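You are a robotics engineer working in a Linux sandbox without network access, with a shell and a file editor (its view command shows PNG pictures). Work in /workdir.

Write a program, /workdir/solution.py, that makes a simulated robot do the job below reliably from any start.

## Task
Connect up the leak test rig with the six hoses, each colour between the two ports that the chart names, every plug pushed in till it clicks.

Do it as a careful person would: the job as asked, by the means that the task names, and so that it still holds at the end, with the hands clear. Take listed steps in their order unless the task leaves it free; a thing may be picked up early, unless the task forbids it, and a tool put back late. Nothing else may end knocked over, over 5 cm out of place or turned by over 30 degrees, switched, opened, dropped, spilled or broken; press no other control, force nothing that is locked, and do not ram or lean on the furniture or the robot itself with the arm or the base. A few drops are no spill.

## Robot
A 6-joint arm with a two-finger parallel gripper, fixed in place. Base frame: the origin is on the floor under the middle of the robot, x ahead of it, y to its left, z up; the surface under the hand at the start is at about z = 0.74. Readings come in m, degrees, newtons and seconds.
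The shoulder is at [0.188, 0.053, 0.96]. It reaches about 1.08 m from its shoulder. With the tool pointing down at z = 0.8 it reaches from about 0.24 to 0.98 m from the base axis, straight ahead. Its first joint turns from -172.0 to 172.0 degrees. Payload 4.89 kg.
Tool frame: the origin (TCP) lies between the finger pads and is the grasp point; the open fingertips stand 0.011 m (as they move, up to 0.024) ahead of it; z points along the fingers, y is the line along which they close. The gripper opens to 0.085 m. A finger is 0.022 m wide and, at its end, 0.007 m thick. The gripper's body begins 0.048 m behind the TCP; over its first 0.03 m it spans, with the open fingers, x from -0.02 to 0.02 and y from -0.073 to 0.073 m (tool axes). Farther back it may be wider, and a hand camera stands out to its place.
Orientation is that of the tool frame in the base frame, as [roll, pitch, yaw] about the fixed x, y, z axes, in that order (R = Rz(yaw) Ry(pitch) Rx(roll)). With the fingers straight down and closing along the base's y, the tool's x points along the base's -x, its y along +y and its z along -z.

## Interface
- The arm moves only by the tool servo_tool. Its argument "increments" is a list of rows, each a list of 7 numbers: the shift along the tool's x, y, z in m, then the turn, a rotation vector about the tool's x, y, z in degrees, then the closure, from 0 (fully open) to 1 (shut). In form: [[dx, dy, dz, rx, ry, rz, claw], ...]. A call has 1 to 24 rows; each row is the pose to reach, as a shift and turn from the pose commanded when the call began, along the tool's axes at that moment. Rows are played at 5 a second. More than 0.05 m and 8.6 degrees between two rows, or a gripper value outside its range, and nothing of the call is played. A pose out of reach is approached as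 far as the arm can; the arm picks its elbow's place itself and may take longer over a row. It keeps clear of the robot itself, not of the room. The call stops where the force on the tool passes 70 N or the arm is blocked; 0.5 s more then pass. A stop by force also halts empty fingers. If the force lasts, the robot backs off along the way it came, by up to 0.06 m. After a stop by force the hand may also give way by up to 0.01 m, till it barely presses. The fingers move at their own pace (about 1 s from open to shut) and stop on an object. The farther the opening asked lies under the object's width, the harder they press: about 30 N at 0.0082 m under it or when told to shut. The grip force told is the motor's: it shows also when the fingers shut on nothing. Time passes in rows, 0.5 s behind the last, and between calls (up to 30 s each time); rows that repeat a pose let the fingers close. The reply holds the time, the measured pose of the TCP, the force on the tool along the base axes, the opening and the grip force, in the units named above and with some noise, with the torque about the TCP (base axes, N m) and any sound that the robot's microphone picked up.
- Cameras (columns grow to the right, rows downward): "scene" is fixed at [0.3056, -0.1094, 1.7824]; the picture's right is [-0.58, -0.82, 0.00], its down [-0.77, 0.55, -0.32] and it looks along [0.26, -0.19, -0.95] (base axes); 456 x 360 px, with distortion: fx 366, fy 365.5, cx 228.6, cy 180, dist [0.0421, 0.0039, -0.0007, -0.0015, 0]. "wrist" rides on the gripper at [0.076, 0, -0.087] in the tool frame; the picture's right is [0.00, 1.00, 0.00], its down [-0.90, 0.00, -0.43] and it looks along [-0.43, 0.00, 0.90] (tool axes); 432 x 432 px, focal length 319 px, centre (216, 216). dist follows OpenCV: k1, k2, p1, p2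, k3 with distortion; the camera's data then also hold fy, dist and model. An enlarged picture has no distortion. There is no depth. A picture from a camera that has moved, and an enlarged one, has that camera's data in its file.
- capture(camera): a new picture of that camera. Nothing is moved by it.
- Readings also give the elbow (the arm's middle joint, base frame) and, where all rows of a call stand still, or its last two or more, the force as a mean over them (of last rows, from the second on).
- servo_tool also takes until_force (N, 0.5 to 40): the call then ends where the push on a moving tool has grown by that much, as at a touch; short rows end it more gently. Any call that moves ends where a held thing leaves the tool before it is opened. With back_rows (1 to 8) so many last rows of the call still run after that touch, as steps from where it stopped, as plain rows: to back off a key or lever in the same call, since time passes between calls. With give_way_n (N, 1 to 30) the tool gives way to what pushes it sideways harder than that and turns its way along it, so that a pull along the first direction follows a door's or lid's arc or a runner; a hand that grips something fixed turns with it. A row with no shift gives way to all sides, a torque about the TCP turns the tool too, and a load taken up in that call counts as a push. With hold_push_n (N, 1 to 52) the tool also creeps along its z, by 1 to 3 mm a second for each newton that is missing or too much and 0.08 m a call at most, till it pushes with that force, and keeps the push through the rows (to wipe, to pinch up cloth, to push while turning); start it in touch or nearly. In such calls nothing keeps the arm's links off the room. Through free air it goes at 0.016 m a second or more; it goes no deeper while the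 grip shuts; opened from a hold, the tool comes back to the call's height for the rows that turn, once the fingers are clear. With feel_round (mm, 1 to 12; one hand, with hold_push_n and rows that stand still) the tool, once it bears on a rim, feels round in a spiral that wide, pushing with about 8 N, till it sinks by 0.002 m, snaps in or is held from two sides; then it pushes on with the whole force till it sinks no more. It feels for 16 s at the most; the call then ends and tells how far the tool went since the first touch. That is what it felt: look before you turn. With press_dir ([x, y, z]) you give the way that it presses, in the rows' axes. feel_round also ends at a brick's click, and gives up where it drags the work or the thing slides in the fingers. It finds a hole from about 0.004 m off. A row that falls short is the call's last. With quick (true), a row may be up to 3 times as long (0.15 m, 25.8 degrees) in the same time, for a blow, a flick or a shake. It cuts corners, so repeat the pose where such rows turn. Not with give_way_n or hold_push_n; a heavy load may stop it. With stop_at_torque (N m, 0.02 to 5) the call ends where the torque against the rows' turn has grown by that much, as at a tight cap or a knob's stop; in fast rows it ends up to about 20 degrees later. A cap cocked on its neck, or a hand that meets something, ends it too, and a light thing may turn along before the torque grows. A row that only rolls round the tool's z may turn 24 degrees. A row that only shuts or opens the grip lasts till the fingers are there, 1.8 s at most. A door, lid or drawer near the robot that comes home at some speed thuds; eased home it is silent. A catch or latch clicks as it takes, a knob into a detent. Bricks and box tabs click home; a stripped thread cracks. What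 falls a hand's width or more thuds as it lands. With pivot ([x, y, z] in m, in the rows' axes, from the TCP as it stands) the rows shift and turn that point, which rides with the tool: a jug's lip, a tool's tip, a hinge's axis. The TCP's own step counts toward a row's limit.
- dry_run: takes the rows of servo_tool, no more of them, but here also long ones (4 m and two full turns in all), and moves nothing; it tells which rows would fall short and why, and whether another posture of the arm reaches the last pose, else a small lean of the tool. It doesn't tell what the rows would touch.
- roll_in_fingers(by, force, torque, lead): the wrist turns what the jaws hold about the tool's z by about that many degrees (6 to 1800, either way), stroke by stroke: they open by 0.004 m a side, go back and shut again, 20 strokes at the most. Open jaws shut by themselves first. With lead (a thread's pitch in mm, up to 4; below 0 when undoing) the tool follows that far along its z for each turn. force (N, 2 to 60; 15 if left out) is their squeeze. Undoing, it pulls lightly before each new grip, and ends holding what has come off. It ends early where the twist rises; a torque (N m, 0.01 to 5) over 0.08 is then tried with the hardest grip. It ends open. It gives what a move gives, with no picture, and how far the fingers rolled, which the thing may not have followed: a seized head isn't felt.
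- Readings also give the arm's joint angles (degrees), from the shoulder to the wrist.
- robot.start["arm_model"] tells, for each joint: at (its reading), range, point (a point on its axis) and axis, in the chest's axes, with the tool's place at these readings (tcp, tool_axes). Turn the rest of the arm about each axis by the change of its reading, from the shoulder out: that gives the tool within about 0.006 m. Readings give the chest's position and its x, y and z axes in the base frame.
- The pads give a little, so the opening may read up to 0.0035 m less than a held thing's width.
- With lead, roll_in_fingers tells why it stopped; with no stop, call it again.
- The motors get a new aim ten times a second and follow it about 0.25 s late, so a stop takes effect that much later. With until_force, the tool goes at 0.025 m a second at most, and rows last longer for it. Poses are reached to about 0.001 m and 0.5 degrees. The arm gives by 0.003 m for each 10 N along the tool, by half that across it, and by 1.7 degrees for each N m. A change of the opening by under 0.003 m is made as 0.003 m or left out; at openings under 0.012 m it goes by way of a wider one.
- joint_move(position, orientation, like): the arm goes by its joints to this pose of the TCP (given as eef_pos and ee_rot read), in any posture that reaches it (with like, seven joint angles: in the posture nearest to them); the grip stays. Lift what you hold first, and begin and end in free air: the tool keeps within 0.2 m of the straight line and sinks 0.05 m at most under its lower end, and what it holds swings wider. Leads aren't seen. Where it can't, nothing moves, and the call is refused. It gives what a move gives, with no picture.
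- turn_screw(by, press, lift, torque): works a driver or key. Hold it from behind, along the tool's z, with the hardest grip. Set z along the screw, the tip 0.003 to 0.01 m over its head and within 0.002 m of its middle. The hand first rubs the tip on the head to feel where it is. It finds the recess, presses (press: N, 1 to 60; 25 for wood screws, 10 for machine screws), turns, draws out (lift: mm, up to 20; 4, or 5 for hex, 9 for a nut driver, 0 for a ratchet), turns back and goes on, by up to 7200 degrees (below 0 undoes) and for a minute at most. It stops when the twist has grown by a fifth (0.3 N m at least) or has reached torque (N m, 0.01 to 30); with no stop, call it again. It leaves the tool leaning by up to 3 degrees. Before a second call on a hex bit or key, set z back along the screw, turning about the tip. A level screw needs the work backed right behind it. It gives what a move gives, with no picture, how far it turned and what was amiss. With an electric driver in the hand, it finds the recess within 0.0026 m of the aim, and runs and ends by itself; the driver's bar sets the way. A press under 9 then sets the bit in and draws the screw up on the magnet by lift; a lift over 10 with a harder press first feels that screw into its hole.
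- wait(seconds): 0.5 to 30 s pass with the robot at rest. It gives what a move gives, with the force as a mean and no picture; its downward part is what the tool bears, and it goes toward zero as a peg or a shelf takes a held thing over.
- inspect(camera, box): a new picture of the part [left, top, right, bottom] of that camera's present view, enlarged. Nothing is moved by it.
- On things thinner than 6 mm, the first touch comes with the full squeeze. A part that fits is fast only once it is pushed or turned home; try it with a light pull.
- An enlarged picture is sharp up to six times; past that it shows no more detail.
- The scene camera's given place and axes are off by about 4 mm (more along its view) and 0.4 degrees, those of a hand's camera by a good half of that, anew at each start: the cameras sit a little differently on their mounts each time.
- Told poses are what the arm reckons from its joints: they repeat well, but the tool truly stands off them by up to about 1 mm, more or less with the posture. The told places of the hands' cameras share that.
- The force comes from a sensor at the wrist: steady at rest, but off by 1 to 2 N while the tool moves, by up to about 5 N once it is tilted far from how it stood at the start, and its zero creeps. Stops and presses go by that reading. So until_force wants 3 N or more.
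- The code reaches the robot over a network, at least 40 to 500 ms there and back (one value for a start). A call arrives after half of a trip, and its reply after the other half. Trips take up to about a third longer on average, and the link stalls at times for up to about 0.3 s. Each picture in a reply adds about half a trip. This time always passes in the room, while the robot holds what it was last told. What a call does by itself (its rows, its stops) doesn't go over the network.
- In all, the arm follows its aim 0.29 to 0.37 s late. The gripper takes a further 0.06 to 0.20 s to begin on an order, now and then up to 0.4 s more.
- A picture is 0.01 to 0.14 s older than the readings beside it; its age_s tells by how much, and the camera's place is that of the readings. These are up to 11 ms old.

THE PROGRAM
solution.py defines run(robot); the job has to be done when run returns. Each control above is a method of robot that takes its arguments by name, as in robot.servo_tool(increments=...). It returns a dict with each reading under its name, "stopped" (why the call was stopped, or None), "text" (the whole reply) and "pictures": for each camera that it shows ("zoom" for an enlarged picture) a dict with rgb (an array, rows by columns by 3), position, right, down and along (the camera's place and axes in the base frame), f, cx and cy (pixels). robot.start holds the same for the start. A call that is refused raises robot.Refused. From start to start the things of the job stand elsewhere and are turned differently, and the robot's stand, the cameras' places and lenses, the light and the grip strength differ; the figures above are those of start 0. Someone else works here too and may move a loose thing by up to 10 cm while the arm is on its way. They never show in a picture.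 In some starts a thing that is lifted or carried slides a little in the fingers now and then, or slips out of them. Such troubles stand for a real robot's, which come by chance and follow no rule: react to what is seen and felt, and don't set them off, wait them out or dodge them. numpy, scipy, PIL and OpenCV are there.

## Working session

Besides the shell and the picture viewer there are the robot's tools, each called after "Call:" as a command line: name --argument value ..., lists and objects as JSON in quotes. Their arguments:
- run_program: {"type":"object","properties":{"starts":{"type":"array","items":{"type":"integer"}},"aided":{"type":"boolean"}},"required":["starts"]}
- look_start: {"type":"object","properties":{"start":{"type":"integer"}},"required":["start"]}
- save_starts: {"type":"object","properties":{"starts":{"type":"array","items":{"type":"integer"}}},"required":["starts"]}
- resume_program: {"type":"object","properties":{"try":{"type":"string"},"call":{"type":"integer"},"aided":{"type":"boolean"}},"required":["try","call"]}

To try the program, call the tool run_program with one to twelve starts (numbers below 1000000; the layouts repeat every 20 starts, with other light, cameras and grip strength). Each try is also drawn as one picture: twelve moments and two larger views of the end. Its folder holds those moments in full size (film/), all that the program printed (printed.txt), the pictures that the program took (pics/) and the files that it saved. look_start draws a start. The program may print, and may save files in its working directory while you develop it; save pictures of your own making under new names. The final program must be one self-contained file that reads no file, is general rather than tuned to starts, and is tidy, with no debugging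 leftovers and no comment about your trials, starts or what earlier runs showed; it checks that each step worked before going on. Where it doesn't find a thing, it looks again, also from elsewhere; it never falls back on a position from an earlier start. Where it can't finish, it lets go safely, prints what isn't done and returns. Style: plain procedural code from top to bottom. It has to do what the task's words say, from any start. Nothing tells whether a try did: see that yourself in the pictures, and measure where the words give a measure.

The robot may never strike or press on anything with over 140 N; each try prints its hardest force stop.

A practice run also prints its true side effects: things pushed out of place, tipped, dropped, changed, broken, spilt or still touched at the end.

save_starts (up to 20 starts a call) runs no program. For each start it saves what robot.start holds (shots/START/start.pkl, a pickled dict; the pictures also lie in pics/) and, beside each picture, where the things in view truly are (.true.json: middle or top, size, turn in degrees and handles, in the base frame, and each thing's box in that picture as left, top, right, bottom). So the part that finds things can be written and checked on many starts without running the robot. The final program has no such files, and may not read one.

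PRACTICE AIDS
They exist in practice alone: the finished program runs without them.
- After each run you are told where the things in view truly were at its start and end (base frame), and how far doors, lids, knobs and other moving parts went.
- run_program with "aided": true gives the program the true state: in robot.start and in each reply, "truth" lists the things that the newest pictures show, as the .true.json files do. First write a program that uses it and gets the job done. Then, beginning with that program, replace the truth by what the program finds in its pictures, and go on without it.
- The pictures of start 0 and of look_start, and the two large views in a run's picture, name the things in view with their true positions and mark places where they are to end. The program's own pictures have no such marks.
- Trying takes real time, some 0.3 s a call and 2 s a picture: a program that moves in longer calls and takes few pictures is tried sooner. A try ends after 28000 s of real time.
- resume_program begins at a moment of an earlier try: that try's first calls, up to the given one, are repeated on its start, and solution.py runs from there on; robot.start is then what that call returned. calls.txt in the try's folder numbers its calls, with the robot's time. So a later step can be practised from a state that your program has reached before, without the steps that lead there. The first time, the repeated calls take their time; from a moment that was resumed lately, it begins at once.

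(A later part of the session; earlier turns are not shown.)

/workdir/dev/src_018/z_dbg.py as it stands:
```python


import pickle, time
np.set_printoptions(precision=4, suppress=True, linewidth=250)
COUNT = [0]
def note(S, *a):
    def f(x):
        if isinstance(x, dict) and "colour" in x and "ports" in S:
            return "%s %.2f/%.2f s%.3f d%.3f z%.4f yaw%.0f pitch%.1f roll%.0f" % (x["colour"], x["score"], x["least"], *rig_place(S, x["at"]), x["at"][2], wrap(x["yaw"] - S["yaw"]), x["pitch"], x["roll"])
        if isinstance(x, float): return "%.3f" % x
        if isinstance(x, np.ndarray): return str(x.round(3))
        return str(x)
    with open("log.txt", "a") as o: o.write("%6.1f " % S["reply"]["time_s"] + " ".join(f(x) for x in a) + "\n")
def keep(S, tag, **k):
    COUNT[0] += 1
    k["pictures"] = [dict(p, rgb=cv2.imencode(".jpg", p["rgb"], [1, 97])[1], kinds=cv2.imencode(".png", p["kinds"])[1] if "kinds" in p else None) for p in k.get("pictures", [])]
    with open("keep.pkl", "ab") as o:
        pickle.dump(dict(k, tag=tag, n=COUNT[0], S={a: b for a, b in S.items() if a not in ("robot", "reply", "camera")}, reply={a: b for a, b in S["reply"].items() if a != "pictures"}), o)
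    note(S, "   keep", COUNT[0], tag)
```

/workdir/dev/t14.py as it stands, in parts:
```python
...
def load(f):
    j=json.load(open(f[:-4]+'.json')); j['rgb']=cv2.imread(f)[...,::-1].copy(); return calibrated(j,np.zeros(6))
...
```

```bash
cd /workdir/dev; cat src/e_plan.py; cat src/z_dbg.py; cat t18.py; cat ed.py; cat build.py
```

```text
# ---------------------------------------------------------------- surveying the table

CELL = 0.0015
ALONG, OUT = np.meshgrid(np.arange(-0.36, 0.9, CELL), np.arange(-0.06, 0.5, CELL))


def open_ports(S, colour):
    return [port for port in S["chart"][colour] if port not in S["seated"]]


def port_along(S, port):
    return rig_place(S, S["ports"][port])[0]


def overview(S, ends, out):
    """Four pictures from above, along a line that overshoots the rig's ends."""
    places = np.linspace(-ends, S["length"] + ends, 4) + 0.02 * (len(S["jobs"]) % 3 - 1)
    S["opening"] = FULL_OPENING
    pictures = []
    for along in places[::-1] if rig_place(S, pose(S)[0])[0] > S["length"] / 2 else places:
        move(S, aim(S, rig_point(S, along, out, TABLE_Z), S["yaw"], 15, 0.41, 0))
        pictures.append(sort_pixels(S, look(S)))
    return pictures


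def loose_plugs(S, pictures, colour):
    found = []
    spotted = [plug for pic in pictures for plug in spot_plugs(S, pic, colour) if plug["score"] > 0.15]
    for plug in sorted(spotted, key=lambda plug: -plug["score"]):
        if all(np.linalg.norm(plug["at"] - other["at"]) > 0.014 for other in found):
            found.append(plug)
    return found[:len(open_ports(S, colour))]


def survey(S, colour):
    """Look down on the table, and farther afield if need be. Gives the pictures and the loose plugs by colour."""
    pictures = []
    for ends, out in ((0.09, 0.12), (0.1, 0.31), (0.2, 0.05)):
        pictures += overview(S, ends, out)
        found = any(plug["score"] > 0.3 for plug in loose_plugs(S, pictures, colour))
        if found and (len(open_ports(S, colour)) == 1 or len(pictures) > 4):
            break
    plugs = {colour: loose_plugs(S, pictures, colour) for colour in S["chart"] if open_ports(S, colour)}
    keep(S, "survey", pictures=pictures, plugs=sum(plugs.values(), []))  #dbg
    note(S, "survey", *["%s %.2f(%.3f,%.3f,%d)" % (q["colour"], q["score"], *rig_place(S, q["at"]), wrap(q["yaw"] - S["yaw"])) for q in sum(plugs.values(), [])])  #dbg
    return pictures, plugs


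def table_map(S, pictures):
    """What lies on the table, cell by cell, each cell taken from the nearest camera that sees it."""
    points = rig_point(S, ALONG, OUT, TABLE_Z + 0.004)
    kinds = np.array([kinds_at(pic, points) for pic in pictures])
    distances = np.array([np.linalg.norm(points - pic["at"], axis=-1) for pic in pictures]) + (kinds == UNSEEN)
    return np.take_along_axis(kinds, distances.argmin(0)[None], 0)[0]


def hose_pieces(S, table, colour, plugs):
    """The map's cells numbered by the pieces in which the hose shows; it is in one piece if nothing lies on it."""
    own = ((table == KINDS.index(colour)) & (OUT > 0.012)).astype(np.uint8)
    if colour == "black":
        own[cv2.dilate((table < BLACK).astype(np.uint8), disc(2)) > 0] = 0
    for along, out in (rig_place(S, plug["at"]) for plug in plugs):
        own[np.hypot(ALONG - along, OUT - out) < 0.024] = 0
    own = cv2.dilate(cv2.morphologyEx(own, cv2.MORPH_OPEN, np.ones((2, 2), np.uint8)), disc(1))
    _, pieces, stats, _ = cv2.connectedComponentsWithStats(own)
    return pieces * (stats[:, cv2.CC_STAT_AREA] > 70)[pieces]


def clutter(table, colour, along, out):
    """The share of the table around that place which things other than this hose take up."""
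    weights = np.exp(-((ALONG - along) ** 2 + (OUT - out) ** 2) / 0.0012)
    return np.average(~np.isin(table, (TABLE, UNSEEN, KINDS.index(colour))), weights=weights + 1e-12)


# ---------------------------------------------------------------- judging grips

GRIP_OPENING = 0.023
EASY_REACH = 0.85

# Outer points of the hand in the tool frame, with the fingers at GRIP_OPENING.
HAND = np.array([(x, side * y, z) for side in (1, -1) for x, y, z in (
    (0.011, 0.019, 0.024), (-0.011, 0.019, 0.024), (0.011, 0.025, 0.018), (-0.011, 0.025, 0.018),
    (0.014, 0.05, -0.02), (-0.014, 0.05, -0.02), (0.02, 0.07, -0.06), (-0.02, 0.07, -0.06),
    (-0.054, 0.018, -0.082), (-0.054, 0.018, -0.125), (0.1, 0.04, -0.082), (0.1, 0.04, -0.125),
    (0.083, 0.0, -0.08), (-0.035, 0.035, -0.2), (0.035, 0.035, -0.2))])


def beyond_ends(S, along):
    return np.abs(along - S["length"] / 2) - S["length"] / 2


def overreach(point):
    return max(0.0, np.linalg.norm(point[:2]) - EASY_REACH)


def hits_rig(S, target):
    """Whether the hand would meet the rig, its chart or a connected plug, or leave the room around them."""
    points = target[0] + HAND @ target[1].T
    along, out = rig_place(S, points)
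    if overhang(S, target) > 0 or out.min() < -0.18:
        return True
    top = TABLE_Z + np.select([out < -0.13, out < -0.009, out < 0.003, out < 0.008], [0.45, 0.146, 0.09, 0.009], -1)
    if np.any((points[:, 2] < top) & (beyond_ends(S, along) < 0.04)):
        return True
    low = (points[:, 2] < S["ports"][0, 2] + 0.012) & (out < 0.04)
    return any(np.any(low & (np.abs(along - port_along(S, port)) < 0.012)) for port in S["seated"])


def grip_pose(plug, lean, back):
    """The tool pose that takes the plug that far behind its middle, with the fingertips just under its axis."""
    point = plug["at"] - plug_axis(plug) * back
    slant = np.radians(lean + plug["pitch"])
    under = point[2] - max(TABLE_Z + 0.001, point[2] - 0.0065)
    R = tool_axes(plug["yaw"], lean + plug["pitch"])
    return point - R[:, 2] * (FINGERTIP + (PAD_HALF * abs(np.sin(slant)) - under) / np.cos(slant)), R


def crowding(pictures, target, inner=0.0105):
    """How much of the fingers' way down is not seen to be free, from 0 to 1."""
    x, y, z = np.meshgrid(np.linspace(-PAD_HALF, PAD_HALF, 9), np.arange(inner, 0.026, 0.0012),
                          FINGERTIP - np.array([0.001, 0.004, 0.008, 0.014, 0.022, 0.032]), indexing="ij")
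    swept = (y < 0.0195) | (z < FINGERTIP - 0.007)
    worst = 0.0
    for side in (1, -1):
        points = target[0] + np.stack([x, side * y, z], -1) @ target[1].T
        kinds = np.array([kinds_at(pic, points) for pic in pictures])
        blocked = swept & ~np.any(kinds == TABLE, 0) & ~np.all(kinds == UNSEEN, 0)
        worst = max(worst, blocked.any(2).mean())
    return worst


def plug_grips(S, pictures, plug):
    """(cost, tool pose) for each way to take the plug so that it can be pushed in, the best first."""
    pictures = [dict(pic, kinds=np.where(cv2.dilate(plug_picture(pic, plug), disc(1)), UNSEEN, pic["kinds"]))
                for pic in pictures]
    grips = []
    for lean in (15, 12, 20, 26):
        for back in (0.003, 0.0, 0.007):
            target = grip_pose(plug, lean, back)
            if not hits_rig(S, target) and -20 < lean + plug["pitch"] < 32:
                cost = crowding(pictures, target) + 0.003 * abs(lean - 15) + 10 * abs(back - 0.003)
                grips.append((cost, target))
    return sorted(grips, key=lambda grip: grip[0])


def misses_at(misses, colour, point):
    return sum(c == colour and np.linalg.norm((q - point)[:2]) < 0.02 for c, q in misses)


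def plug_risk(S, pictures, plug):
    """From 0 for a plug that lies free and is seen well, up to several for one that can hardly be taken."""
    grips = plug_grips(S, pictures, plug)
    return (3 * (grips[0][0] if grips else 1.0) + 2 * misses_at(S["misses"], plug["colour"], plug["at"])
            + 1.5 * max(0.0, 0.75 - plug["score"]) + overreach(plug["at"]))


# ---------------------------------------------------------------- choosing what to do next

# A hose springs into a U. Hung from one plug and lowered, it lays its other plug this far to the side.
SPAN = 0.095

# Ways to lower a hanging hose, measured from its first port toward the side that it curves to:
# where the held plug comes down (aside, out), where the free plug ends up (aside, out), and a cost.
LANDINGS = [((0.02, 0.18), (0.14, 0.1), 0.0), ((0.0, 0.1), (0.112, 0.06), 0.15),
            ((0.1, 0.2), (0.157, 0.164), 0.1), ((-0.1, 0.2), (0.085, 0.04), 0.4)]


def first_port(S, colour, side):
    return min(S["chart"][colour]) if side > 0 else max(S["chart"][colour])


def work_order(S):
    """The unfinished hoses from one end of the rig on, so that free plugs land beyond the finished hoses.

    One that is begun comes first, and one that has long resisted comes last.
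    """
    return sorted((colour for colour in S["chart"] if open_ports(S, colour)), key=lambda colour: (
        sum(job["aim"] == colour for job in S["jobs"]) // 16, len(open_ports(S, colour)),
        S["side"] * first_port(S, colour, S["side"])))


def work_zone(S, colour):
    """The map's cells that the hose sweeps over while it is connected."""
    aside = S["side"] * (ALONG - port_along(S, first_port(S, colour, S["side"])))
    width = np.ptp([port_along(S, port) for port in S["chart"][colour]])
    return (aside > -0.02) & (aside < max(0.19, width + 0.025)) & (OUT < 0.37)


def curve_side(S, plug, plugs):
    """1 if the hose curves to the right of this plug, -1 if to the left."""
    behind = [other["at"] - 0.12 * plug_axis(other) for other in plugs if other is not plug]
    if not behind:
        return S["side"]
    return 1 if (behind[0] - plug["at"]) @ heading(plug["yaw"] - 90) > 0 else -1


def plan_landing(S, table, colour, side):
    """The first port of a hose that curves to this side, and where to lower it so that its other plug lies free."""
    port = first_port(S, colour, side)
    along, options = port_along(S, port), []
    for (aside, out), (end_aside, end_out), cost in LANDINGS:
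        landing = (along + side * aside, out)
        cost += 4 * clutter(table, colour, along + side * end_aside, end_out)
        cost += 1.5 * clutter(table, colour, along + side * (aside + SPAN), out + 0.015)
        options.append((cost + 0.2 * S["landings"].count((colour, landing)), landing))
    return port, min(options)[1]


def plan_parking(S, table, plug, side):
    """Where to lay a hose down: on empty table, in easy reach, and out of the way of the hoses that come before it."""
    colour, order = plug["colour"], work_order(S)
    taken = ~np.isin(table, (TABLE, UNSEEN, KINDS.index(colour))) + 0.1 * (table == UNSEEN)
    zones = [work_zone(S, other) for other in order[:order.index(colour)]]
    options = []
    for middle in np.arange(-0.2, S["length"] + 0.14, 0.015):
        for out in (0.02, 0.11, 0.15, 0.19, 0.23, 0.27):
            along = middle - side * SPAN / 2
            if out < 0.11 and beyond_ends(S, along) < 0.12:
                continue
            box = np.ix_(np.abs(OUT[:, 0] - out - 0.075) < 0.125, np.abs(ALONG[0] - middle) < SPAN / 2 + 0.035)
            overlaps = [min(1.0, 6 * zone[box].mean()) for zone in zones] + [0.0]
            cost = 30 * taken[box].mean() + 3 * overlaps[0] + max(overlaps) + out
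            cost += 10 * max(overreach(rig_point(S, middle + end * SPAN / 2, out, TABLE_Z)) for end in (1, -1))
            options.append((cost + 0.2 * abs(along - rig_place(S, plug["at"])[0]), (along, out)))
    note(S, "parking", min(options))  #dbg
    return min(options)[1]


def choose(S, pictures, table, plugs):
    """The next job: to connect a plug, to park a hose that is in the way, or to free a plug that can't be taken."""
    aim_colour = work_order(S)[0]
    pieces = {colour: hose_pieces(S, table, colour, plugs[colour]) for colour in plugs}
    loose = [colour for colour in plugs if len(open_ports(S, colour)) == 2]
    blockers = [colour for colour in loose if aim_colour in loose and colour != aim_colour
                and np.count_nonzero(pieces[colour][work_zone(S, aim_colour)]) > 50]
    near = cv2.dilate(np.any([pieces[colour] for colour in (aim_colour, *blockers)], 0).astype(np.uint8), disc(28))
    done = [(job["kind"], job["colour"]) for job in S["jobs"] if job["aim"] == aim_colour and job["changed"]]
    jobs = []
    for colour in plugs:
        urgency = 2.0 * len(blockers) if colour == aim_colour else 0.0
        if colour == aim_colour or colour in blockers:
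            jobs.append((1.8 + urgency + 0.6 * done.count(("free", colour)), "free", colour, None))
        buried = 0.25 * min(3, len(np.unique(pieces[colour])) - 2) if colour in loose else 0.0
        for plug in plugs[colour]:
            risk = plug_risk(S, pictures, plug) + buried
            if colour == aim_colour:
                awkward = colour in loose and curve_side(S, plug, plugs[colour]) != S["side"]
                jobs.append((risk + urgency + 1.6 * awkward, "connect", colour, plug))
            if colour in loose and np.any(pieces[colour][near > 0]):
                jobs.append((risk + 1.2 * (colour not in blockers) + 0.6 * done.count(("park", colour)),
                             "park", colour, plug))
    note(S, "jobs", aim_colour, blockers, *["%s:%s %.2f" % (j[1], j[2], j[0]) for j in sorted(jobs, key=lambda job: job[0])[:6]])  #dbg
    _, kind, colour, plug = min(jobs, key=lambda job: job[0])
    return {"aim": aim_colour, "kind": kind, "colour": colour, "plug": plug}


import pickle, time
np.set_printoptions(precision=4, suppress=True, linewidth=250)
COUNT = [0]
def wrap(angle): return (angle + 180.0) % 360.0 - 180.0
def note(S, *a):
    def f(x):
        if isinstance(x, dict) and "colour" in x and "ports" in S:
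            return "%s %.2f/%.2f s%.3f d%.3f z%.4f yaw%.0f pitch%.1f roll%.0f" % (x["colour"], x["score"], x["least"], *rig_place(S, x["at"]), x["at"][2], wrap(x["yaw"] - S["yaw"]), x["pitch"], x["roll"])
        if isinstance(x, float): return "%.3f" % x
        if isinstance(x, np.ndarray): return str(x.round(3))
        return str(x)
    with open("log.txt", "a") as o: o.write("%6.1f " % S["reply"]["time_s"] + " ".join(f(x) for x in a) + "\n")
def keep(S, tag, **k):
    COUNT[0] += 1
    k["pictures"] = [dict(p, rgb=cv2.imencode(".jpg", p["rgb"], [1, 97])[1], kinds=cv2.imencode(".png", p["kinds"])[1] if "kinds" in p else None) for p in k.get("pictures", [])]
    with open("keep.pkl", "ab") as o:
        pickle.dump(dict(k, tag=tag, n=COUNT[0], S={a: b for a, b in S.items() if a not in ("robot", "reply", "camera")}, reply={a: b for a, b in S["reply"].items() if a != "pictures"}), o)
    note(S, "   keep", COUNT[0], tag)
from lib import *
import re
def D(t):
    p,R=t; W=p-0.242*R[:,2]-[0.06,0,0.96]
    l=heading(yaw_of(W)+90-np.degrees(np.arcsin(0.134/np.hypot(*W[:2]))))
    return np.linalg.norm(W-0.134*l-0.1*unit(np.cross(R[:,2],l)))
def elb(t):
    c=(D(t)**2-0.425**2-0.392**2)/(2*0.425*0.392); return np.degrees(np.arccos(c)) if c<1 else -(D(t)-0.817)*1000
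if __name__=='__main__':
    RR=lambda e: Rotation.from_euler('xyz',e,degrees=True).as_matrix()
    print('check',elb((np.array([0.7382,-0.5365,0.8098]),RR([-178.5,-12.3,-179.9]))),24.1,elb((np.array([0.7382,-0.53,0.8141]),RR([-179.5,-17.2,179.8]))),3.3,elb((np.array([0.3506,-0.3536,1.0582]),RR([-179.9,-0.1,-179.9]))),108.3)
    rigs={}
    for f in sorted(glob.glob('/workdir/runs/0[123]*/log.txt')):
        for l in open(f):
            if ' adjust ' in l:
                x=[float(v) for v in re.findall(r'-?[\d.]+(?:e-\d+)?',l)]; rigs[int(re.search(r'start(\d+)',f)[1])%20]=(x[-5:-2],x[-2]); break
    cam=pickle.load(open('/workdir/shots/0/start.pkl','rb')); c=cam['pictures']['wrist']; p,R=pose({'reply':cam}); pos,ax=told_camera(c)
    for n,(o,yaw) in sorted(rigs.items()):
        S={'ports':np.array([o]),'yaw':yaw,'length':0.538,'camera':{'at':R.T@(pos-p)}}
        f=lambda g: min(elb(g(a)) for a in (0,0.538))
        print(n,o,round(yaw),'push',*['%4.0f'%f(lambda a:(rig_point(S,a,0.016,0.803),tool_axes(yaw,ln))) for ln in (-10,0,8,15,25,35)],
          '| over %4.0f'%min(elb(aim(S,rig_point(S,a,0.12,0.74),yaw,15,0.41,0)) for a in(-0.11,0.625)),
          'seat %4.0f'%f(lambda a:aim(S,rig_point(S,a,0.016,0.78),yaw,25,0.26,10)),
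          'hang %4.0f'%f(lambda a:(rig_point(S,a,0.1,1.083),tool_axes(yaw,15))),
          'rise %4.0f'%f(lambda a:(rig_point(S,a,0.055,0.94),tool_axes(yaw,15))))
def sub(f,a,b):
    f='/workdir/dev/src/'+f
    t=open(f).read(); assert t.count(a)==1,(f,a,t.count(a)); open(f,'w').write(t.replace(a,b))
def func(f,name,new):
    import re
    f='/workdir/dev/src/'+f
    t=open(f).read(); i=t.index('\ndef '+name+'(')+1
    m=re.search(r'\n\n\n(?=\S)',t[i:]); j=i+m.start()+1 if m else len(t)
    open(f,'w').write(t[:i]+new.strip('\n')+'\n'+t[j:])
import glob,sys
final='final' in sys.argv
t=''
for f in sorted(glob.glob('/workdir/dev/src/*.py')):
    if final and 'z_dbg' in f: continue
    t+=''.join(l for l in open(f) if not(final and l.rstrip().endswith('#dbg')))
for a in sys.argv[1:]:
    if a.endswith('.py'): t+='\n\n'+open(a).read()
open('/workdir/solution.py','w').write(t); compile(t,'s','exec'); print(len(t.splitlines()),'lines')
```

```bash
cd /workdir/dev; cp -r src src_031; python3 t18.py; cat lib.py; cat sm.py; cat src/b_rig.py | sed -n 1,220p
```

```text
check 24.066901993241796 24.1 3.7435323052665286 3.3 108.30709677181024 108.3
0 [0.722, 0.02, 0.781] 0 push   44   56   63   69   76   81 | over   44 seat   61 hang   63 rise   70
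1 [0.354, 0.806, 0.78] 45 push   35   51   60   67   75   80 | over   47 seat   60 hang   65 rise   70
2 [0.72, 0.121, 0.781] 0 push   62   72   79   84   90   95 | over   65 seat   77 hang   78 rise   84
3 [0.805, -0.355, 0.78] -45 push   48   61   70   76   83   89 | over   60 seat   69 hang   74 rise   78
4 [0.566, 0.594, 0.781] 45 push  -14   28   42   50   60   67 | over   20 seat   41 hang   47 rise   53
5 [0.719, 0.169, 0.781] 0 push   69   78   85   90   96  101 | over   72 seat   83 hang   84 rise   90
6 [0.819, 0.07, 0.78] 0 push   15   38   49   57   66   72 | over   32 seat   48 hang   53 rise   59
7 [0.869, 0.119, 0.78] 0 push  -14   29   43   52   61   68 | over   28 seat   42 hang   50 rise   55
8 [0.77, 0.268, 0.782] 0 push   67   77   84   90   96  101 | over   74 seat   83 hang   85 rise   91
9 [0.804, -0.355, 0.781] -45 push   48   61   70   76   83   89 | over   61 seat   69 hang   74 rise   78
10 [0.819, 0.169, 0.781] 0 push   41   55   64   71   78   84 | over   54 seat   63 hang   67 rise   73
11 [0.871, 0.068, 0.781] 0 push  -40   -1   30   41   53   60 | over   -7 seat   30 hang   39 rise   45
12 [0.533, 0.629, 0.781] 45 push   17   40   51   58   67   74 | over   37 seat   50 hang   55 rise   61
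13 [0.212, 0.946, 0.78] 45 push  -60  -23   12   30   42   50 | over  -56 seat   11 hang   25 rise   34
14 [0.869, 0.019, 0.78] 0 push  -63  -26   10   29   43   52 | over  -36 seat    7 hang   26 rise   34
15 [0.721, 0.021, 0.78] 0 push   45   56   64   70   76   82 | over   44 seat   62 hang   63 rise   70
16 [0.82, 0.12, 0.781] 0 push   31   48   57   64   72   78 | over   44 seat   56 hang   61 rise   66
17 [0.77, 0.017, 0.781] 0 push   25   42   52   59   67   73 | over   30 seat   50 hang   54 rise   60
18 [0.819, 0.17, 0.781] 0 push   42   56   64   71   79   84 | over   54 seat   63 hang   68 rise   73
19 [0.77, -0.03, 0.781] 0 push   -9   29   41   49   58   65 | over   -5 seat   39 hang   43 rise   51
import glob,pickle,sys,os
sys.path.insert(0,'/workdir/dev')
for f in sorted(glob.glob('/workdir/dev/src/*.py')):
    if 'z_dbg' not in f: exec(compile(open(f).read(),f,'exec'))
from vis import *
from mont import mont
np.set_printoptions(precision=4,suppress=True,linewidth=200)
def note(*a,**k): pass
keep=note
def rundir(d): return d if os.path.isdir(d) else '/workdir/runs/'+d
def kept(d):
    L=[]
    with open(rundir(d)+'/keep.pkl','rb') as o:
        while True:
            try: k=pickle.load(o)
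            except EOFError: break
            L.append(k)
    return L
def dec(k):
    k['pictures']=[dict(p,rgb=cv2.imdecode(p['rgb'],1),kinds=None if p['kinds'] is None else cv2.imdecode(p['kinds'],0)) if p['rgb'].ndim<3 else p for p in k['pictures']]
    k['S']['reply']=k['reply']
    return k
def tiles(k,kinds=False,draw=True):
    out=[]
    for p in dec(k)['pictures']:
        im=bright(p['rgb'],k['S']) if not kinds else PAL[p['kinds']]
        for q in k.get('plugs',[]) if draw else []: im=outline(im,plug_picture(p,q))
        im=np.ascontiguousarray(im[::-1,::-1,::-1]); cv2.putText(im,'%d %s'%(k['n'],k['tag']),(3,420),0,0.6,(0,0,255),2); out.append(im)
    return out
def wrap(angle): return (angle + 180.0) % 360.0 - 180.0
# one line per attempt
import sys,re
for d in sys.argv[1].split(','):
    print('==',d); cur=''; prev=''; n=0; seats=[]
    def flush():
        global cur,prev
        if cur and ('-f' not in sys.argv or 'FAIL' in cur or 'MISS' in cur or 'free' in cur or '!' in cur): print(cur)
        cur=''
    for l in open(f'/workdir/runs/{d}/log.txt'):
        w=l.split(); k=w[1]; r=' '.join(w[2:])
        if k=='adjust': print('adjust',r)
        elif k=='names': x=[float(v) for v in re.findall(r'-?[\d.]+',r)]; print('names',*map(int,x[:12]),'min %.2f'%min(x[12:24]),'margin %.2f'%min(a-b for a,b in zip(x[12:24],x[24:36])),'white',*x[36:])
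        elif k=='keep': n=w[2]
        elif k=='CHOSE': flush(); cur='#%s %s:'%(n,r)
        elif k=='close': cur+=' '+' '.join(w[3:])
        elif k=='grip': cur+=' c'+w[3][:4]
        elif k=='seat': seats.append('%.2f/%.1f'%(float(w[3]),float(w[4])))
        elif k=='down' and float(re.findall(r'-?[\d.]+',r)[2])>1.5: cur+=' !down'+re.findall(r'-?[\d.]+',r)[2]
        elif k=='hand': x=[float(v) for v in re.findall(r'-?[\d.]+(?:e-\d+)?',r)]; cur+=' | h%.2f(%.1f,%.1f,%.1f,p%.0f)'%tuple(x[:5])
        elif k=='rings' and not r: cur+=' noring'
        elif k in('touch','felt','push'): cur+=' %s%s'%(k[0],w[3])
        elif k=='pull': cur+=' pull%s'%w[3]
        elif k=='mv':
            if 'snap' in l: cur+=' S'
            if 'pop' in l: cur+=' !POP'
            if 'thud' in l: cur+=' !thud'
            if 'stopped' in l and ("'until_force': 7" in l or "'until_force': 8" in l or "'until_force'" not in l) and 'feel' not in l: cur+=' !stop:'+l[l.index('stopped'):].strip()[15:45]
        elif k.isupper(): cur+=' '+k+(' '+r if k!='FAILED' else '')
    flush(); print('seats',*seats)


# ---------------------------------------------------------------- the rig and its ports

def find_rings(pic):
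    """Pixel centres and widths of the brass rings with a hole in them."""
    hsv = cv2.cvtColor(pic["rgb"].astype(np.float32) / 255, cv2.COLOR_RGB2HSV)
    found = []
    for level in (0.42, 0.5, 0.35, 0.58, 0.28, 0.66, 0.21):
        mask = (hsv[..., 0] > 22) & (hsv[..., 0] < 56) & (hsv[..., 1] > level) & (hsv[..., 2] > 0.08)
        outlines, tree = cv2.findContours(mask.astype(np.uint8), cv2.RETR_CCOMP, cv2.CHAIN_APPROX_NONE)
        for k, outline in enumerate(outlines):
            if tree[0, k, 3] >= 0 or tree[0, k, 2] < 0 or len(outline) < 24:
                continue
            centre, (minor, major), _ = cv2.fitEllipse(outline)
            hole = max((o for o, t in zip(outlines, tree[0]) if t[3] == k), key=cv2.contourArea)
            area = np.pi / 4 * minor * major
            if (minor > 0.4 * major and 0.9 < cv2.contourArea(outline) / area < 1.1
                    and 0.12 < cv2.contourArea(hole) / area < 0.6
                    and np.linalg.norm(hole[:, 0].mean(0) - centre) < 0.12 * major
                    and all(np.linalg.norm(np.subtract(centre, c)) > 0.5 * major for c, _ in found)):
                found.append((np.array(centre), major + 1))
    return found


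def ring_places(pic):
    """(place, pixel) of each ring that has the size of a port at a port's height."""
    places = []
    for centre, width in find_rings(pic):
        point = on_plane(pic, centre, UP * (TABLE_Z + PORT_HEIGHT))
        depth = (point - pic["at"]) @ pic["axes"][:, 2]
        if depth > 0 and 0.75 < width * depth / pic["f"] / (2 * RING_RADIUS) < 1.3:
            places.append((point, centre))
    return places


def fit_row(points):
    """The largest set of points on one line, from left to right, and the heading that faces it."""
    points, best = np.array(points), []
    for i, a in enumerate(points):
        for b in points[:i]:
            if np.linalg.norm(a - b) > 0.03:
                near = points[np.abs((points - a) @ np.cross(UP, unit(a - b))) < 0.007]
                best = near if len(near) > len(best) else best
    if len(best) < 3:
        return [], None
    normal = np.cross(UP, np.linalg.svd(best - best.mean(0))[2][0])
    yaw = yaw_of(normal * np.sign(normal @ best[0]))
    return best[np.argsort(best @ heading(yaw - 90))], yaw


def hose_bearing(S):
    """The heading from the base to the thin coloured things that the scene camera shows on the table."""
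    pic = calibrated(S["robot"].capture(camera="scene")["pictures"]["scene"], np.zeros(6))
    logs = np.log(cv2.GaussianBlur(pic["rgb"].astype(np.float32), (0, 0), 0.8) + 10)
    tints = logs - logs.mean(2, keepdims=True)
    stripes = np.linalg.norm(tints - cv2.GaussianBlur(tints, (0, 0), 5), axis=2)
    points = on_plane(pic, np.argwhere(stripes > np.percentile(stripes, 98))[:, ::-1], UP * TABLE_Z)
    points = points[np.abs(np.linalg.norm(points[:, :2], axis=1) - 0.7) < 0.25]
    return yaw_of(np.median(points, 0) if len(points) else pose(S)[0])


def find_row(S):
    """Sweep the table behind the hoses for the row of ports, then follow it to both ends."""
    for azimuth in hose_bearing(S) + np.array([0, 12, -12, 24, -24, 36, -36]):
        move(S, (heading(azimuth) * 0.5 + UP * (TABLE_Z + 0.26), tool_axes(azimuth, 25)))
        row, yaw = fit_row([q for q, _ in ring_places(look(S, heading(azimuth) * 0.8 + UP * TABLE_Z, 0.36))])
        for k in range(9 if len(row) else 0):
            left = heading(yaw + 90)
            target = (row[0] + left * 0.05, row[-1] - left * 0.05, row.mean(0))[k % 3]
            move(S, aim(S, target, yaw, 50, 0.3, 30))
            for pic in (look(S, target + left * 0.08, 0.2), look(S, target - left * 0.08, 0.2), look(S)):
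                new = [q for q, _ in ring_places(pic) if np.linalg.norm(row - q, axis=1).min() > 0.02]
                row, yaw = fit_row([*row, *new])
            note(S, "row", k, len(row))  #dbg
            if len(row) == PORT_COUNT:
                return row, yaw
    return None, None


def adjust(S, row, yaw, pictures):
    """Fit the camera's mount and the row of ports together to all sightings of the rings."""
    middle = row.mean(0)
    spacing = (row - middle) @ heading(yaw - 90)
    sightings = [(pic, np.linalg.norm(row - q, axis=1).argmin(), pixel) for pic in pictures
                 for q, pixel in ring_places(pic) if np.linalg.norm(row - q, axis=1).min() < 0.016]

    def ports(x):
        return middle + heading(yaw) * x[6] + UP * x[7] + np.outer(spacing + x[9:], heading(yaw - 90 + 100 * x[8]))

    def misses(x):
        errors = [(project(calibrated(pic, x[:6]), ports(x)[k]) - pixel) * 1000 / pic["f"]
                  for pic, k, pixel in sightings]
        return np.r_[np.ravel(errors), x[:3] / 0.003, x[3:6] / 0.005, x[9:] / 0.02]

    fit = least_squares(misses, np.zeros(9 + len(row)), loss="soft_l1", x_scale=0.001)
    S.update(mount=fit.x[:6], ports=ports(fit.x), yaw=yaw + 100 * fit.x[8])
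    S["length"] = rig_place(S, S["ports"][-1])[0]
    note(S, "adjust", len(sightings), np.sqrt(np.mean(fit.fun ** 2)), fit.x[:6] * 1000, S["ports"][0], S["yaw"], S["length"])  #dbg
    return len(sightings) > 2 * PORT_COUNT and np.median(np.abs(fit.fun)) < 1.5


def measure_rig(S):
    row, yaw = find_row(S)
    if row is None:
        return False
    pictures = []
    for share in (0.22, 0.78):
        target = row[0] + (row[-1] - row[0]) * share
        for turn, slant, lean, roll in ((-30, 55, 35, 0), (0, 52, 15, -25), (0, 58, 40, 25), (30, 55, 25, 0)):
            move(S, aim(S, target, yaw + turn, slant, 0.27, lean, roll))
            pictures += [look(S, target + heading(yaw + 90) * side, 0.18) for side in (0.07, -0.07)]
    keep(S, "cal", pictures=pictures, row=row, yaw=yaw)  #dbg
    return adjust(S, row, yaw, pictures)
```

```bash
cd /workdir; python3 - <<'E'
import pickle
for n in (0,1,13,14,19,300,313):
    try:
        s=pickle.load(open(f'shots/{n}/start.pkl','rb'))
    except Exception as e: print(n,e); continue
    if n==0: print(s.keys()); print(s['arm_model'])
    print(n,s['chest position'],s['chest axes'],[j['point'] for j in (s['arm_model']['joints'] if isinstance(s['arm_model'],dict) and 'joints' in s['arm_model'] else [])][:2])
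E
ls runs | tail -40; cat dev/x3.py dev/x8.py
```

```text
dict_keys(['stopped', 'text', 'time_s', 'eef_pos', 'ee_rot', 'wrist_force', 'torque', 'opening', 'grip_force', 'joint angles', 'elbow', 'chest position', 'chest axes', 'pictures', 'arm_model'])
{'at': [-67.56, -6.19, 0.0, 108.33, 102.23, 90.1, -67.6], 'range': [[-170.0, 170.0], [-95.0, 112.0], [0.0, 0.0], [2.0, 164.0], [-66.0, 273.0], [-170.0, 170.0], [-175.0, 175.0]], 'point': [[0.06, 0.0, 0.0], [0.1876, 0.0527, 0.0], [0.1876, 0.0527, 0.0], [0.049, 0.045, 0.4225], [0.1953, -0.3092, 0.3401], [0.3127, -0.2607, 0.3401], [0.3507, -0.3534, 0.2402]], 'axis': [[0.0, 0.0, 1.0], [0.9243, 0.3817, 0.0], [0.0, 0.0, 0.0], [0.9243, 0.3817, 0.0], [-0.9243, -0.3817, 0.0], [-0.3817, 0.9243, -0.0016], [-0.001, -0.0021, -1.0]], 'slides': [False, False, False, False, False, False, False], 'tcp': [0.3506, -0.3537, 0.0982], 'tool_axes': [[-1.0, -0.0008, 0.001], [-0.0008, 1.0, -0.0021], [-0.001, -0.0021, -1.0]]}
0 [0.0, 0.0001, 0.96] [[1.0, 0.0004, 0.0], [-0.0004, 1.0, 0.0], [0.0, 0.0, 1.0]] []
1 [0.0002, -0.0001, 0.9601] [[1.0, 0.0, 0.0], [0.0, 1.0, 0.0], [0.0, 0.0, 1.0]] []
13 [-0.0002, 0.0001, 0.9601] [[1.0, 0.0, 0.0], [0.0, 1.0, 0.0], [0.0, 0.0, 1.0]] []
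14 [0.0001, -0.0001, 0.96] [[1.0, 0.0, 0.0], [0.0, 1.0, 0.0], [0.0, 0.0, 1.0]] []
19 [-0.0, 0.0, 0.9601] [[1.0, 0.0004, 0.0], [-0.0004, 1.0, 0.0], [0.0, 0.0, 1.0]] []
300 [-0.0001, 0.0003, 0.96] [[1.0, 0.0, 0.0], [0.0, 1.0, 0.0], [0.0, 0.0, 1.0]] []
313 [0.0001, 0.0, 0.9599] [[1.0, 0.0, 0.0], [0.0, 1.0, 0.0], [0.0, 0.0, 1.0]] []
029_start327
029_start335
029_start344
029_start353
029_start369
029_start370
030_start307
030_start370
031_start640
031_start641
031_start642
031_start643
031_start644
031_start645
031_start646
031_start647
031_start648
031_start649
032_start650
032_start651
032_start652
032_start653
032_start654
032_start655
032_start656
032_start657
032_start658
032_start659
033_start654
033_start659
034_start659
035_start659
036_start659
037_start659
038_start659
039_start654
040_start654
041_start654
042_start654
043_start654
_move = move
_rng = np.random.default_rng()
def move(S, *targets, **options):
    p, R = pose(S)
    q, Q = targets[-1]
    if S["opening"] == 0 and holding(S) and max(p[2], q[2]) > 0.83 and len(S["jobs"]) < 40 and _rng.random() < 0.1:
        k = _rng.uniform(0.2, 1.0)
        turn = Rotation.from_matrix(R.T @ Q).as_rotvec()
        _move(S, (p + (q - p) * k, R @ Rotation.from_rotvec(turn * k).as_matrix()), **options)
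        note(S, "INJECT", np.round(rig_place(S, pose(S)[0]), 2), "%.2f" % (pose(S)[0][2] - TABLE_Z))
        S["opening"] = 0.035
        _move(S, pose(S), rest=4)
        S["opening"] = 0.0
        _move(S, pose(S))
        return False
    return _move(S, *targets, **options)
_shift = shift
_drive = drive_home
_loss = {"list": [0.002, None, 0.005, None, 0.008, None, 0.011, None, "snap", None, -0.003, None, 0.007, 0.007, None], "now": None}
def drive_home(S, held, hole):
    _loss["now"] = (_loss["list"].pop(0) if _loss["list"] else None, held, hole)
    r = _drive(S, held, hole); _loss["now"] = None
    return r
def shift(S, offset, **o):
    r = _shift(S, offset, **o)
    if _loss["now"] and _loss["now"][0] is not None:
        d, held, hole = _loss["now"]
        if ("snap" in S["heard"]) if d == "snap" else tip_depth(S, held, hole) > d:
            _loss["now"] = None
            note(S, "LOSE", d); S["opening"] = 0.024; _shift(S, np.zeros(3))
    return r
```

```bash
cd /workdir; python3 - <<'E'
import pickle,glob,numpy as np
L=[]
for f in sorted(glob.glob('shots/*/start.pkl')):
    s=pickle.load(open(f,'rb')); m=s['arm_model']; P=np.array(m['point'])
    L.append([*(np.array(s['chest position'])+np.array(s['chest axes']).T@P[0]),np.linalg.norm(P[1]-P[0]),np.linalg.norm(P[3]-P[2]),np.linalg.norm(P[4]-P[3]),np.linalg.norm(P[5]-P[4]),np.linalg.norm(P[6]-P[5]),np.linalg.norm(m['tcp']-P[6]),s['joint angles'][3]])
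L=np.array(L); print(len(L)); print(L.min(0).round(4)); print(L.max(0).round(4))
E
cat runs/*/log.txt | grep -o "stopped[^0-9]*" | sort | uniq -c | sort -rn | head; grep -h -i "stop" runs/03[4-8]_start659/printed.txt | cut -c1-300 | head -5; ls runs/032_start654; head -c 1500 runs/032_start654/calls.txt
```

```text
100
[ 5.980e-02 -3.000e-04  9.597e-01  1.379e-01  4.447e-01  3.919e-01
  1.269e-01  1.413e-01  1.420e-01  7.960e+01]
[6.020e-02 3.000e-04 9.603e-01 1.381e-01 4.448e-01 3.921e-01 1.271e-01
 1.415e-01 1.421e-01 1.183e+02]
    338 stopped in row 
stopped in row 6: the force on the tool changed by as much as was asked; the commanded pose now lies on the row's line, as far alo
time_s: 1418.9 | eef_pos: [0.7382, -0.5365, 0.8098] | ee_rot: [-178.5, -12.3, -179.9] | wrist_force: [0.1, 0.0, 1.8] | torque: [0.02, -0.08, 0.02] | opening: 0.0 | joint angles: [-44.5, 71.3, 0.0, 24.1, 87.6, 99.7, -44.1] | elbow: [0.3522, -0.277, 1.0959] | stops so far: 1, the hardest at 140 N | st
time_s: 1417.0 | eef_pos: [0.7494, -0.5367, 0.8127] | ee_rot: [-179.1, -10.5, -179.2] | wrist_force: [-10.3, 0.4, -13.1] | torque: [-0.04, -0.51, 0.0] | opening: 0.0 | joint angles: [-44.6, 71.6, 0.0, 22.7, 87.7, 97.9, -45.1] | elbow: [0.3522, -0.278, 1.0939] | stops so far: 1, the hardest at 140 N 
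calls.txt
film
film.png
pics
printed.txt
solution.py
1 0.2 s capture
2 2.2 s servo_tool
3 2.6 s inspect
4 5.5 s servo_tool
5 5.7 s inspect
6 6.1 s inspect
7 6.5 s capture
8 9.7 s servo_tool
9 9.9 s inspect
10 10.3 s inspect
11 10.7 s capture
12 12.6 s servo_tool
13 12.8 s inspect
14 13.2 s inspect
15 13.7 s capture
16 16.6 s servo_tool
17 16.8 s inspect
18 17.2 s inspect
19 17.6 s capture
20 21.8 s servo_tool
21 22.1 s inspect
22 22.5 s inspect
23 22.9 s capture
24 26.8 s servo_tool
25 27.0 s inspect
26 27.4 s inspect
27 30.0 s servo_tool
28 30.2 s inspect
29 30.7 s inspect
30 33.4 s servo_tool
31 33.7 s inspect
32 34.0 s inspect
33 36.7 s servo_tool
34 37.0 s inspect
35 37.4 s inspect
36 40.2 s servo_tool
37 40.5 s inspect
38 40.8 s inspect
39 43.5 s servo_tool
40 43.7 s inspect
41 44.1 s inspect
42 46.7 s servo_tool
43 47.0 s inspect
44 47.4 s inspect
45 50.0 s servo_tool
46 50.3 s inspect
47 50.7 s inspect
48 57.6 s servo_tool
49 57.9 s inspect
50 58.4 s inspect
51 58.8 s inspect
52 59.1 s inspect
53 59.6 s inspect
54 60.0 s inspect
55 60.4 s inspect
56 60.7 s inspect
57 61.1 s inspect
58 61.5 s inspect
59 61.8 s inspect
60 62.2 s inspect
61 62.6 s inspect
62 65.9 s servo_tool
63 66.1 s inspect
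64 67.8 s servo_tool
65 68.0 s inspect
66 69.9 s servo_tool
67 70.2 s inspect
68 71.8 s servo_tool
69 72.0 s inspect
70 73.9 s servo_tool
71 74.1 s inspect
72 76.0 s servo_tool
73 76.2 s inspect
74 77.9 s servo_tool
75 78.1 s inspect
76 81.4 s servo_tool
77 81.6 s capture
78 84.3 s servo_tool
79 84.6 s capture
80 87.1 s servo_tool
81 
```

```bash
cd /workdir; for d in runs/03[4-9]* runs/04*; do echo "== $d"; cat $d/printed.txt | cut -c1-700; done; sed -n 262,402p runs/032_start654/calls.txt | tr '\n' ';' | sed 's/servo_tool/S/g; s/ s / /g'; cat runs/032_start654/printed.txt
```

```text
== runs/034_start659
time_s: 1412.6
eef_pos: [0.7419, -0.534, 0.8121]
ee_rot: [-179.4, -16.0, 179.8]
wrist_force: [0.8, 0.4, 1.2]
torque: [0.02, 0.01, 0.02]
opening: 0.0141
grip_force: 41.7
joint angles: [-43.8, 81.8, 0.0, 1.7, 72.2, 101.4, -42.6]
elbow: [0.3692, -0.286, 1.0199]
out of reach, approached as far as the arm can: row 6 (row 6: joint 3 at its end (1 is at the shoulder); short by 0.003 m and 2.0 degrees)
joints allow a turn about the tool's z of: [210.0, -130.0]
chest position: [-0.0001, 0.0001, 0.9601]
chest axes: [[1.0, 0.0001, 0.0], [-0.0001, 1.0, 0.0], [0.0, 0.0, 1.0]]
stopped in row 6: the force on the tool changed by as much as was asked; the commanded pose now lies on the row's line, as far alo
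== runs/035_start659
time_s: 1414.0
eef_pos: [0.7382, -0.53, 0.8141]
ee_rot: [-179.5, -17.2, 179.8]
wrist_force: [7.0, -5.0, 9.1]
mean force: [3.52, -3.09, 6.38]
torque: [0.36, -0.19, -0.33]
opening: 0.0141
grip_force: 41.5
joint angles: [-43.6, 80.9, 0.0, 3.3, 71.8, 102.1, -42.1]
elbow: [0.369, -0.2839, 1.027]
joints allow a turn about the tool's z of: [210.0, -130.0]
chest position: [-0.0001, 0.0001, 0.9601]
chest axes: [[1.0, 0.0, 0.0], [0.0, 1.0, 0.0], [0.0, 0.0, 1.0]]
== runs/036_start659
time_s: 1418.9 | eef_pos: [0.7382, -0.5365, 0.8098] | ee_rot: [-178.5, -12.3, -179.9] | wrist_force: [0.1, 0.0, 1.8] | torque: [0.02, -0.08, 0.02] | opening: 0.0 | joint angles: [-44.5, 71.3, 0.0, 24.1, 87.6, 99.7, -44.1] | elbow: [0.3522, -0.277, 1.0959] | stops so far: 1, the hardest at 140 N | stopped in row 2: the force on the tool changed by as much as was asked; the commanded pose now lies on the row's line, as far along as the tool got
== runs/037_start659
time_s: 1415.3 | eef_pos: [0.7419, -0.5316, 0.8127] | ee_rot: [-178.9, -16.4, -179.7] | wrist_force: [-47.0, 26.8, -3.4] | mean force: [-0.46, -0.26, 7.75] | torque: [-2.0, -3.42, 0.63] | opening: 0.0141 | joint angles: [-43.5, 81.0, 0.0, 3.7, 73.3, 102.1, -42.7] | elbow: [0.369, -0.2839, 1.027]
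== runs/038_start659
time_s: 1417.0 | eef_pos: [0.7494, -0.5367, 0.8127] | ee_rot: [-179.1, -10.5, -179.2] | wrist_force: [-10.3, 0.4, -13.1] | torque: [-0.04, -0.51, 0.0] | opening: 0.0 | joint angles: [-44.6, 71.6, 0.0, 22.7, 87.7, 97.9, -45.1] | elbow: [0.3522, -0.278, 1.0939] | stops so far: 1, the hardest at 140 N | stopped in row 1: the force on the tool passed its limit at 140 N (the readings are from after the stop); the commanded pose is now the measured one
== runs/039_start654
time_s: 1748.6 | eef_pos: [0.7463, -0.5668, 1.0129] | ee_rot: [-179.8, 4.8, -179.9] | wrist_force: [0.7, -0.2, -0.8] | torque: [0.07, 0.1, 0.0] | opening: 0.0852 | joint angles: [-49.2, 67.2, 0.0, 4.4, 74.9, 86.5, -49.2] | elbow: [0.3221, -0.292, 1.1242] | out of reach, approached as far as the arm can: row 4 (row 4: joint 3 at its end (1 is at the shoulder); short by 0.024 m and 2.0 degrees) | stops so far: 1, the hardest at 70 N
== runs/040_start654
time_s: 1417.4 | eef_pos: [0.7161, -0.5772, 1.0361] | ee_rot: [-178.8, 2.0, 172.7] | wrist_force: [0.0, 0.3, -0.5] | torque: [-0.01, 0.01, -0.02] | opening: 0.0847 | joint angles: [-50.3, 65.7, 0.0, 3.6, 71.5, 89.5, -43.0] | elbow: [0.3131, -0.293, 1.1352] | out of reach, approached as far as the arm can: row 8 (row 8: joint 3 at its end (1 is at the shoulder); short by 0.004 m and 1.0 degrees) | stops so far: 1, the hardest at 70 N
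== runs/041_start654
time_s: 499.0 | eef_pos: [0.7191, -0.5711, 1.0341] | ee_rot: [-179.9, 2.2, 179.1] | wrist_force: [0.0, 0.0, -1.0] | torque: [0.03, 0.02, -0.02] | opening: 0.0847 | joint angles: [-50.2, 65.7, 0.0, 3.6, 70.9, 88.4, -49.2] | elbow: [0.3131, -0.293, 1.1352] | out of reach, approached as far as the arm can: row 8 (row 8: joint 3 at its end (1 is at the shoulder); short by 0.04 m and 2.0 degrees)
== runs/042_start654
time_s: 1145.5 | eef_pos: [0.7324, -0.5568, 1.0309] | ee_rot: [179.9, 2.2, -179.8] | wrist_force: [0.7, -0.4, -1.4] | torque: [0.06, 0.09, 0.02] | opening: 0.0852 | joint angles: [-48.9, 66.8, 0.0, 1.8, 70.0, 88.3, -49.1] | elbow: [0.3221, -0.29, 1.1272] | out of reach, approached as far as the arm can: row 8 (row 8: joint 3 at its end (1 is at the shoulder); short by 0.017 m and 1.0 degrees) | stops so far: 1, the hardest at 70 N
== runs/043_start654
time_s: 797.3 | eef_pos: [0.8022, -0.0362, 0.9394] | ee_rot: [-179.7, 13.7, -179.6] | wrist_force: [1.0, 0.1, -0.8] | torque: [0.01, 0.11, -0.01] | opening: 0.0247 | joint angles: [-14.2, 31.5, 0.0, 84.3, 129.2, 86.8, -14.2] | elbow: [0.2771, -0.048, 1.3222] | stops so far: 1, the hardest at 70 N
262 488.5 S;263 489.8 S;264 491.2 S;265 493.8 S;266 496.0 S;267 499.0 S;268 499.3 capture;269 501.9 S;270 502.1 capture;271 504.7 S;272 504.9 capture;273 507.4 S;274 507.6 capture;275 511.2 S;276 511.5 capture;277 514.4 S;278 514.6 capture;279 517.3 S;280 517.6 capture;281 520.3 S;282 520.6 capture;283 536.5 S;284 536.8 inspect;285 539.2 S;286 539.5 inspect;287 540.4 dry_run;288 542.5 S;289 542.8 inspect;290 543.9 dry_run;291 547.0 S;292 548.4 S;293 551.4 S;294 552.9 S;295 554.6 S;296 557.0 S;297 560.0 S;298 560.2 capture;299 563.0 S;300 563.3 capture;301 565.8 S;302 566.1 capture;303 568.6 S;304 568.9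 capture;305 572.8 S;306 573.0 capture;307 575.8 S;308 576.1 capture;309 578.9 S;310 579.1 capture;311 581.8 S;312 582.1 capture;313 601.5 S;314 601.8 inspect;315 604.0 S;316 604.3 inspect;317 605.4 dry_run;318 607.5 S;319 607.7 inspect;320 608.9 dry_run;321 612.1 S;322 613.4 S;323 616.4 S;324 618.1 S;325 622.5 S;326 633.6 S;327 638.6 S;328 642.7 S;329 646.7 S;330 650.0 S;331 651.7 S;332 654.1 S;333 656.0 S;334 656.3 capture;335 658.8 S;336 659.1 capture;337 661.8 S;338 662.1 capture;339 664.5 S;340 664.8 capture;341 668.7 S;342 669.0 capture;343 671.8 S;344 672.0 capture;345 674.7 S;346 675.0 capture;347 677.7 S;348 678.0 capture;349 697.3 S;350 697.6 inspect;351 700.0 S;352 700.2 inspect;353 701.6 dry_run;354 703.8 S;355 704.0 inspect;356 705.2 dry_run;357 708.3 S;358 709.7 S;359 712.9 S;360 714.5 S;361 718.6 S;362 729.6 S;363 733.3 S;364 737.7 S;365 740.4 S;366 744.0 S;367 744.2 inspect;368 747.0 S;369 748.5 S;370 750.0 S;371 751.6 S;372 753.1 S;373 754.6 S;374 756.2 S;375 757.5 S;376 759.4 S;377 759.7 inspect;378 762.1 S;379 763.7 S;380 765.2 S;381 766.7 S;382 768.2 S;383 769.7 S;384 771.2 S;385 772.7 S;386 774.2 S;387 775.7 S;388 777.3 S;389 778.8 S;390 780.5 S;391 782.0 S;392 783.5 S;393 785.5 S;394 787.0 S;395 788.6 S;396 790.3 S;397 791.8 S;398 793.4 S;399 795.3 S;400 797.4 S;401 799.7 S;402 800.0 capture;A hose slipped out of the fingers.
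All six hoses are connected as the chart says.
```

```bash
cd /workdir; cat > solution.py <<'E'
def run(robot):
    print(" | ".join(l for l in robot.start["text"].splitlines() if not l.startswith(("chest", "joints allow", "truth")))[:900])
E
```

```text
(no output)
```

Call:
resume_program --try "032_start654" --call 333

```text
start 654: the program ran to its end; ended at 656 s after 0 calls; force stops 1, the hardest at 70 N; side effects: none; picture: runs/044_start654/film.png
truly, at the start (base frame, m): red hose middle [0.693, -0.117, 0.744]; red hose plug middle [0.766, -0.036, 0.747], turned -59.0 degrees; red hose plug middle [0.795, -0.081, 0.747], turned -54.0 degrees; yellow hose middle [0.666, -0.296, 0.744]; yellow hose plug middle [0.77, -0.254, 0.747], turned -84.0 degrees; yellow hose plug middle [0.774, -0.322, 0.747], turned -86.0 degrees; blue hose middle [0.729, 0.029, 0.744]; blue hose plug middle [0.831, 0.07, 0.747], turned -85.0 degrees; blue hose plug middle [0.836, 0.006, 0.747], turned -85.0 degrees; green hose middle [0.714, -0.261, 0.749]; green hose plug middle [0.816, -0.313, 0.747], turned 80.0 degrees; green hose plug middle [0.823, -0.227, 0.747], turned 90.0 degrees; orange hose middle [0.625, -0.529, 0.744]; orange hose plug middle [0.735, -0.525, 0.747], turned -105.0 degrees; orange hose plug middle [0.719, -0.586, 0.747], turned -105.0 degrees; black hose middle [0.627, -0.428, 0.744]
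truly, at the end (base frame, m): red hose middle [0.758, -0.057, 0.766]; red hose plug middle [0.857, 0.019, 0.78], turned -90.0 degrees; red hose plug middle [0.857, -0.134, 0.78], turned -90.0 degrees; yellow hose middle [0.663, -0.308, 0.744]; yellow hose plug middle [0.767, -0.259, 0.747], turned -83.0 degrees; yellow hose plug middle [0.769, -0.344, 0.747], turned -89.0 degrees; blue hose middle [0.653, 0.198, 0.744]; blue hose plug middle [0.748, 0.262, 0.747], turned -73.0 degrees; blue hose plug middle [0.765, 0.17, 0.747], turned -88.0 degrees; green hose middle [0.695, -0.241, 0.747]; green hose plug middle [0.775, -0.318, 0.747], turned 65.0 degrees; green hose plug middle [0.809, -0.246, 0.748], turned 70.0 degrees; orange hose middle [0.625, -0.529, 0.744]; orange hose plug middle [0.735, -0.525, 0.747], turned -105.0 degrees; orange hose plug middle [0.719, -0.586, 0.747], turned -105.0 degrees; black hose middle [0.627, -0.428, 0.744]
time_s: 656.1 | eef_pos: [0.7193, 0.1289, 1.0494] | ee_rot: [-179.9, -0.3, -179.7] | wrist_force: [0.4, -0.4, -1.1] | torque: [0.06, 0.07, -0.01] | opening: 0.0852 | grip_force: 0.0 | joint angles: [-0.4, 23.8, 0.0, 74.5, 98.1, 90.1, -0.7] | elbow: [0.2321, 0.006, 1.3492] | stops so far: 1, the hardest at 70 N
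```

Call:
resume_program --try "032_start654" --call 297

```text
start 654: the program ran to its end; ended at 560 s after 0 calls; force stops 1, the hardest at 70 N; side effects: none; picture: runs/045_start654/film.png
truly, at the start (base frame, m): red hose middle [0.693, -0.117, 0.744]; red hose plug middle [0.766, -0.036, 0.747], turned -59.0 degrees; red hose plug middle [0.795, -0.081, 0.747], turned -54.0 degrees; yellow hose middle [0.666, -0.296, 0.744]; yellow hose plug middle [0.77, -0.254, 0.747], turned -84.0 degrees; yellow hose plug middle [0.774, -0.322, 0.747], turned -86.0 degrees; blue hose middle [0.729, 0.029, 0.744]; blue hose plug middle [0.831, 0.07, 0.747], turned -85.0 degrees; blue hose plug middle [0.836, 0.006, 0.747], turned -85.0 degrees; green hose middle [0.714, -0.261, 0.749]; green hose plug middle [0.816, -0.313, 0.747], turned 80.0 degrees; green hose plug middle [0.823, -0.227, 0.747], turned 90.0 degrees; orange hose middle [0.625, -0.529, 0.744]; orange hose plug middle [0.735, -0.525, 0.747], turned -105.0 degrees; orange hose plug middle [0.719, -0.586, 0.747], turned -105.0 degrees; black hose middle [0.627, -0.428, 0.744]
truly, at the end (base frame, m): red hose middle [0.758, -0.057, 0.766]; red hose plug middle [0.857, 0.019, 0.78], turned -90.0 degrees; red hose plug middle [0.857, -0.134, 0.78], turned -90.0 degrees; yellow hose middle [0.663, -0.308, 0.744]; yellow hose plug middle [0.767, -0.259, 0.747], turned -83.0 degrees; yellow hose plug middle [0.769, -0.344, 0.747], turned -89.0 degrees; blue hose middle [0.653, 0.198, 0.744]; blue hose plug middle [0.748, 0.262, 0.747], turned -73.0 degrees; blue hose plug middle [0.765, 0.17, 0.747], turned -88.0 degrees; green hose middle [0.684, -0.244, 0.747];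 green hose plug middle [0.774, -0.317, 0.747], turned 71.0 degrees; green hose plug middle [0.798, -0.211, 0.748], turned 90.0 degrees; orange hose middle [0.625, -0.529, 0.744]; orange hose plug middle [0.735, -0.525, 0.747], turned -105.0 degrees; orange hose plug middle [0.719, -0.586, 0.747], turned -105.0 degrees; black hose middle [0.627, -0.428, 0.744]
time_s: 560.0 | eef_pos: [0.7189, 0.0898, 1.0481] | ee_rot: [-179.8, 0.2, 179.9] | wrist_force: [0.7, -0.5, -0.5] | torque: [0.08, 0.1, 0.0] | opening: 0.0852 | grip_force: 0.0 | joint angles: [-3.8, 22.7, 0.0, 76.5, 99.3, 90.1, -3.8] | elbow: [0.2241, -0.004, 1.3522] | stops so far: 1, the hardest at 70 N
```

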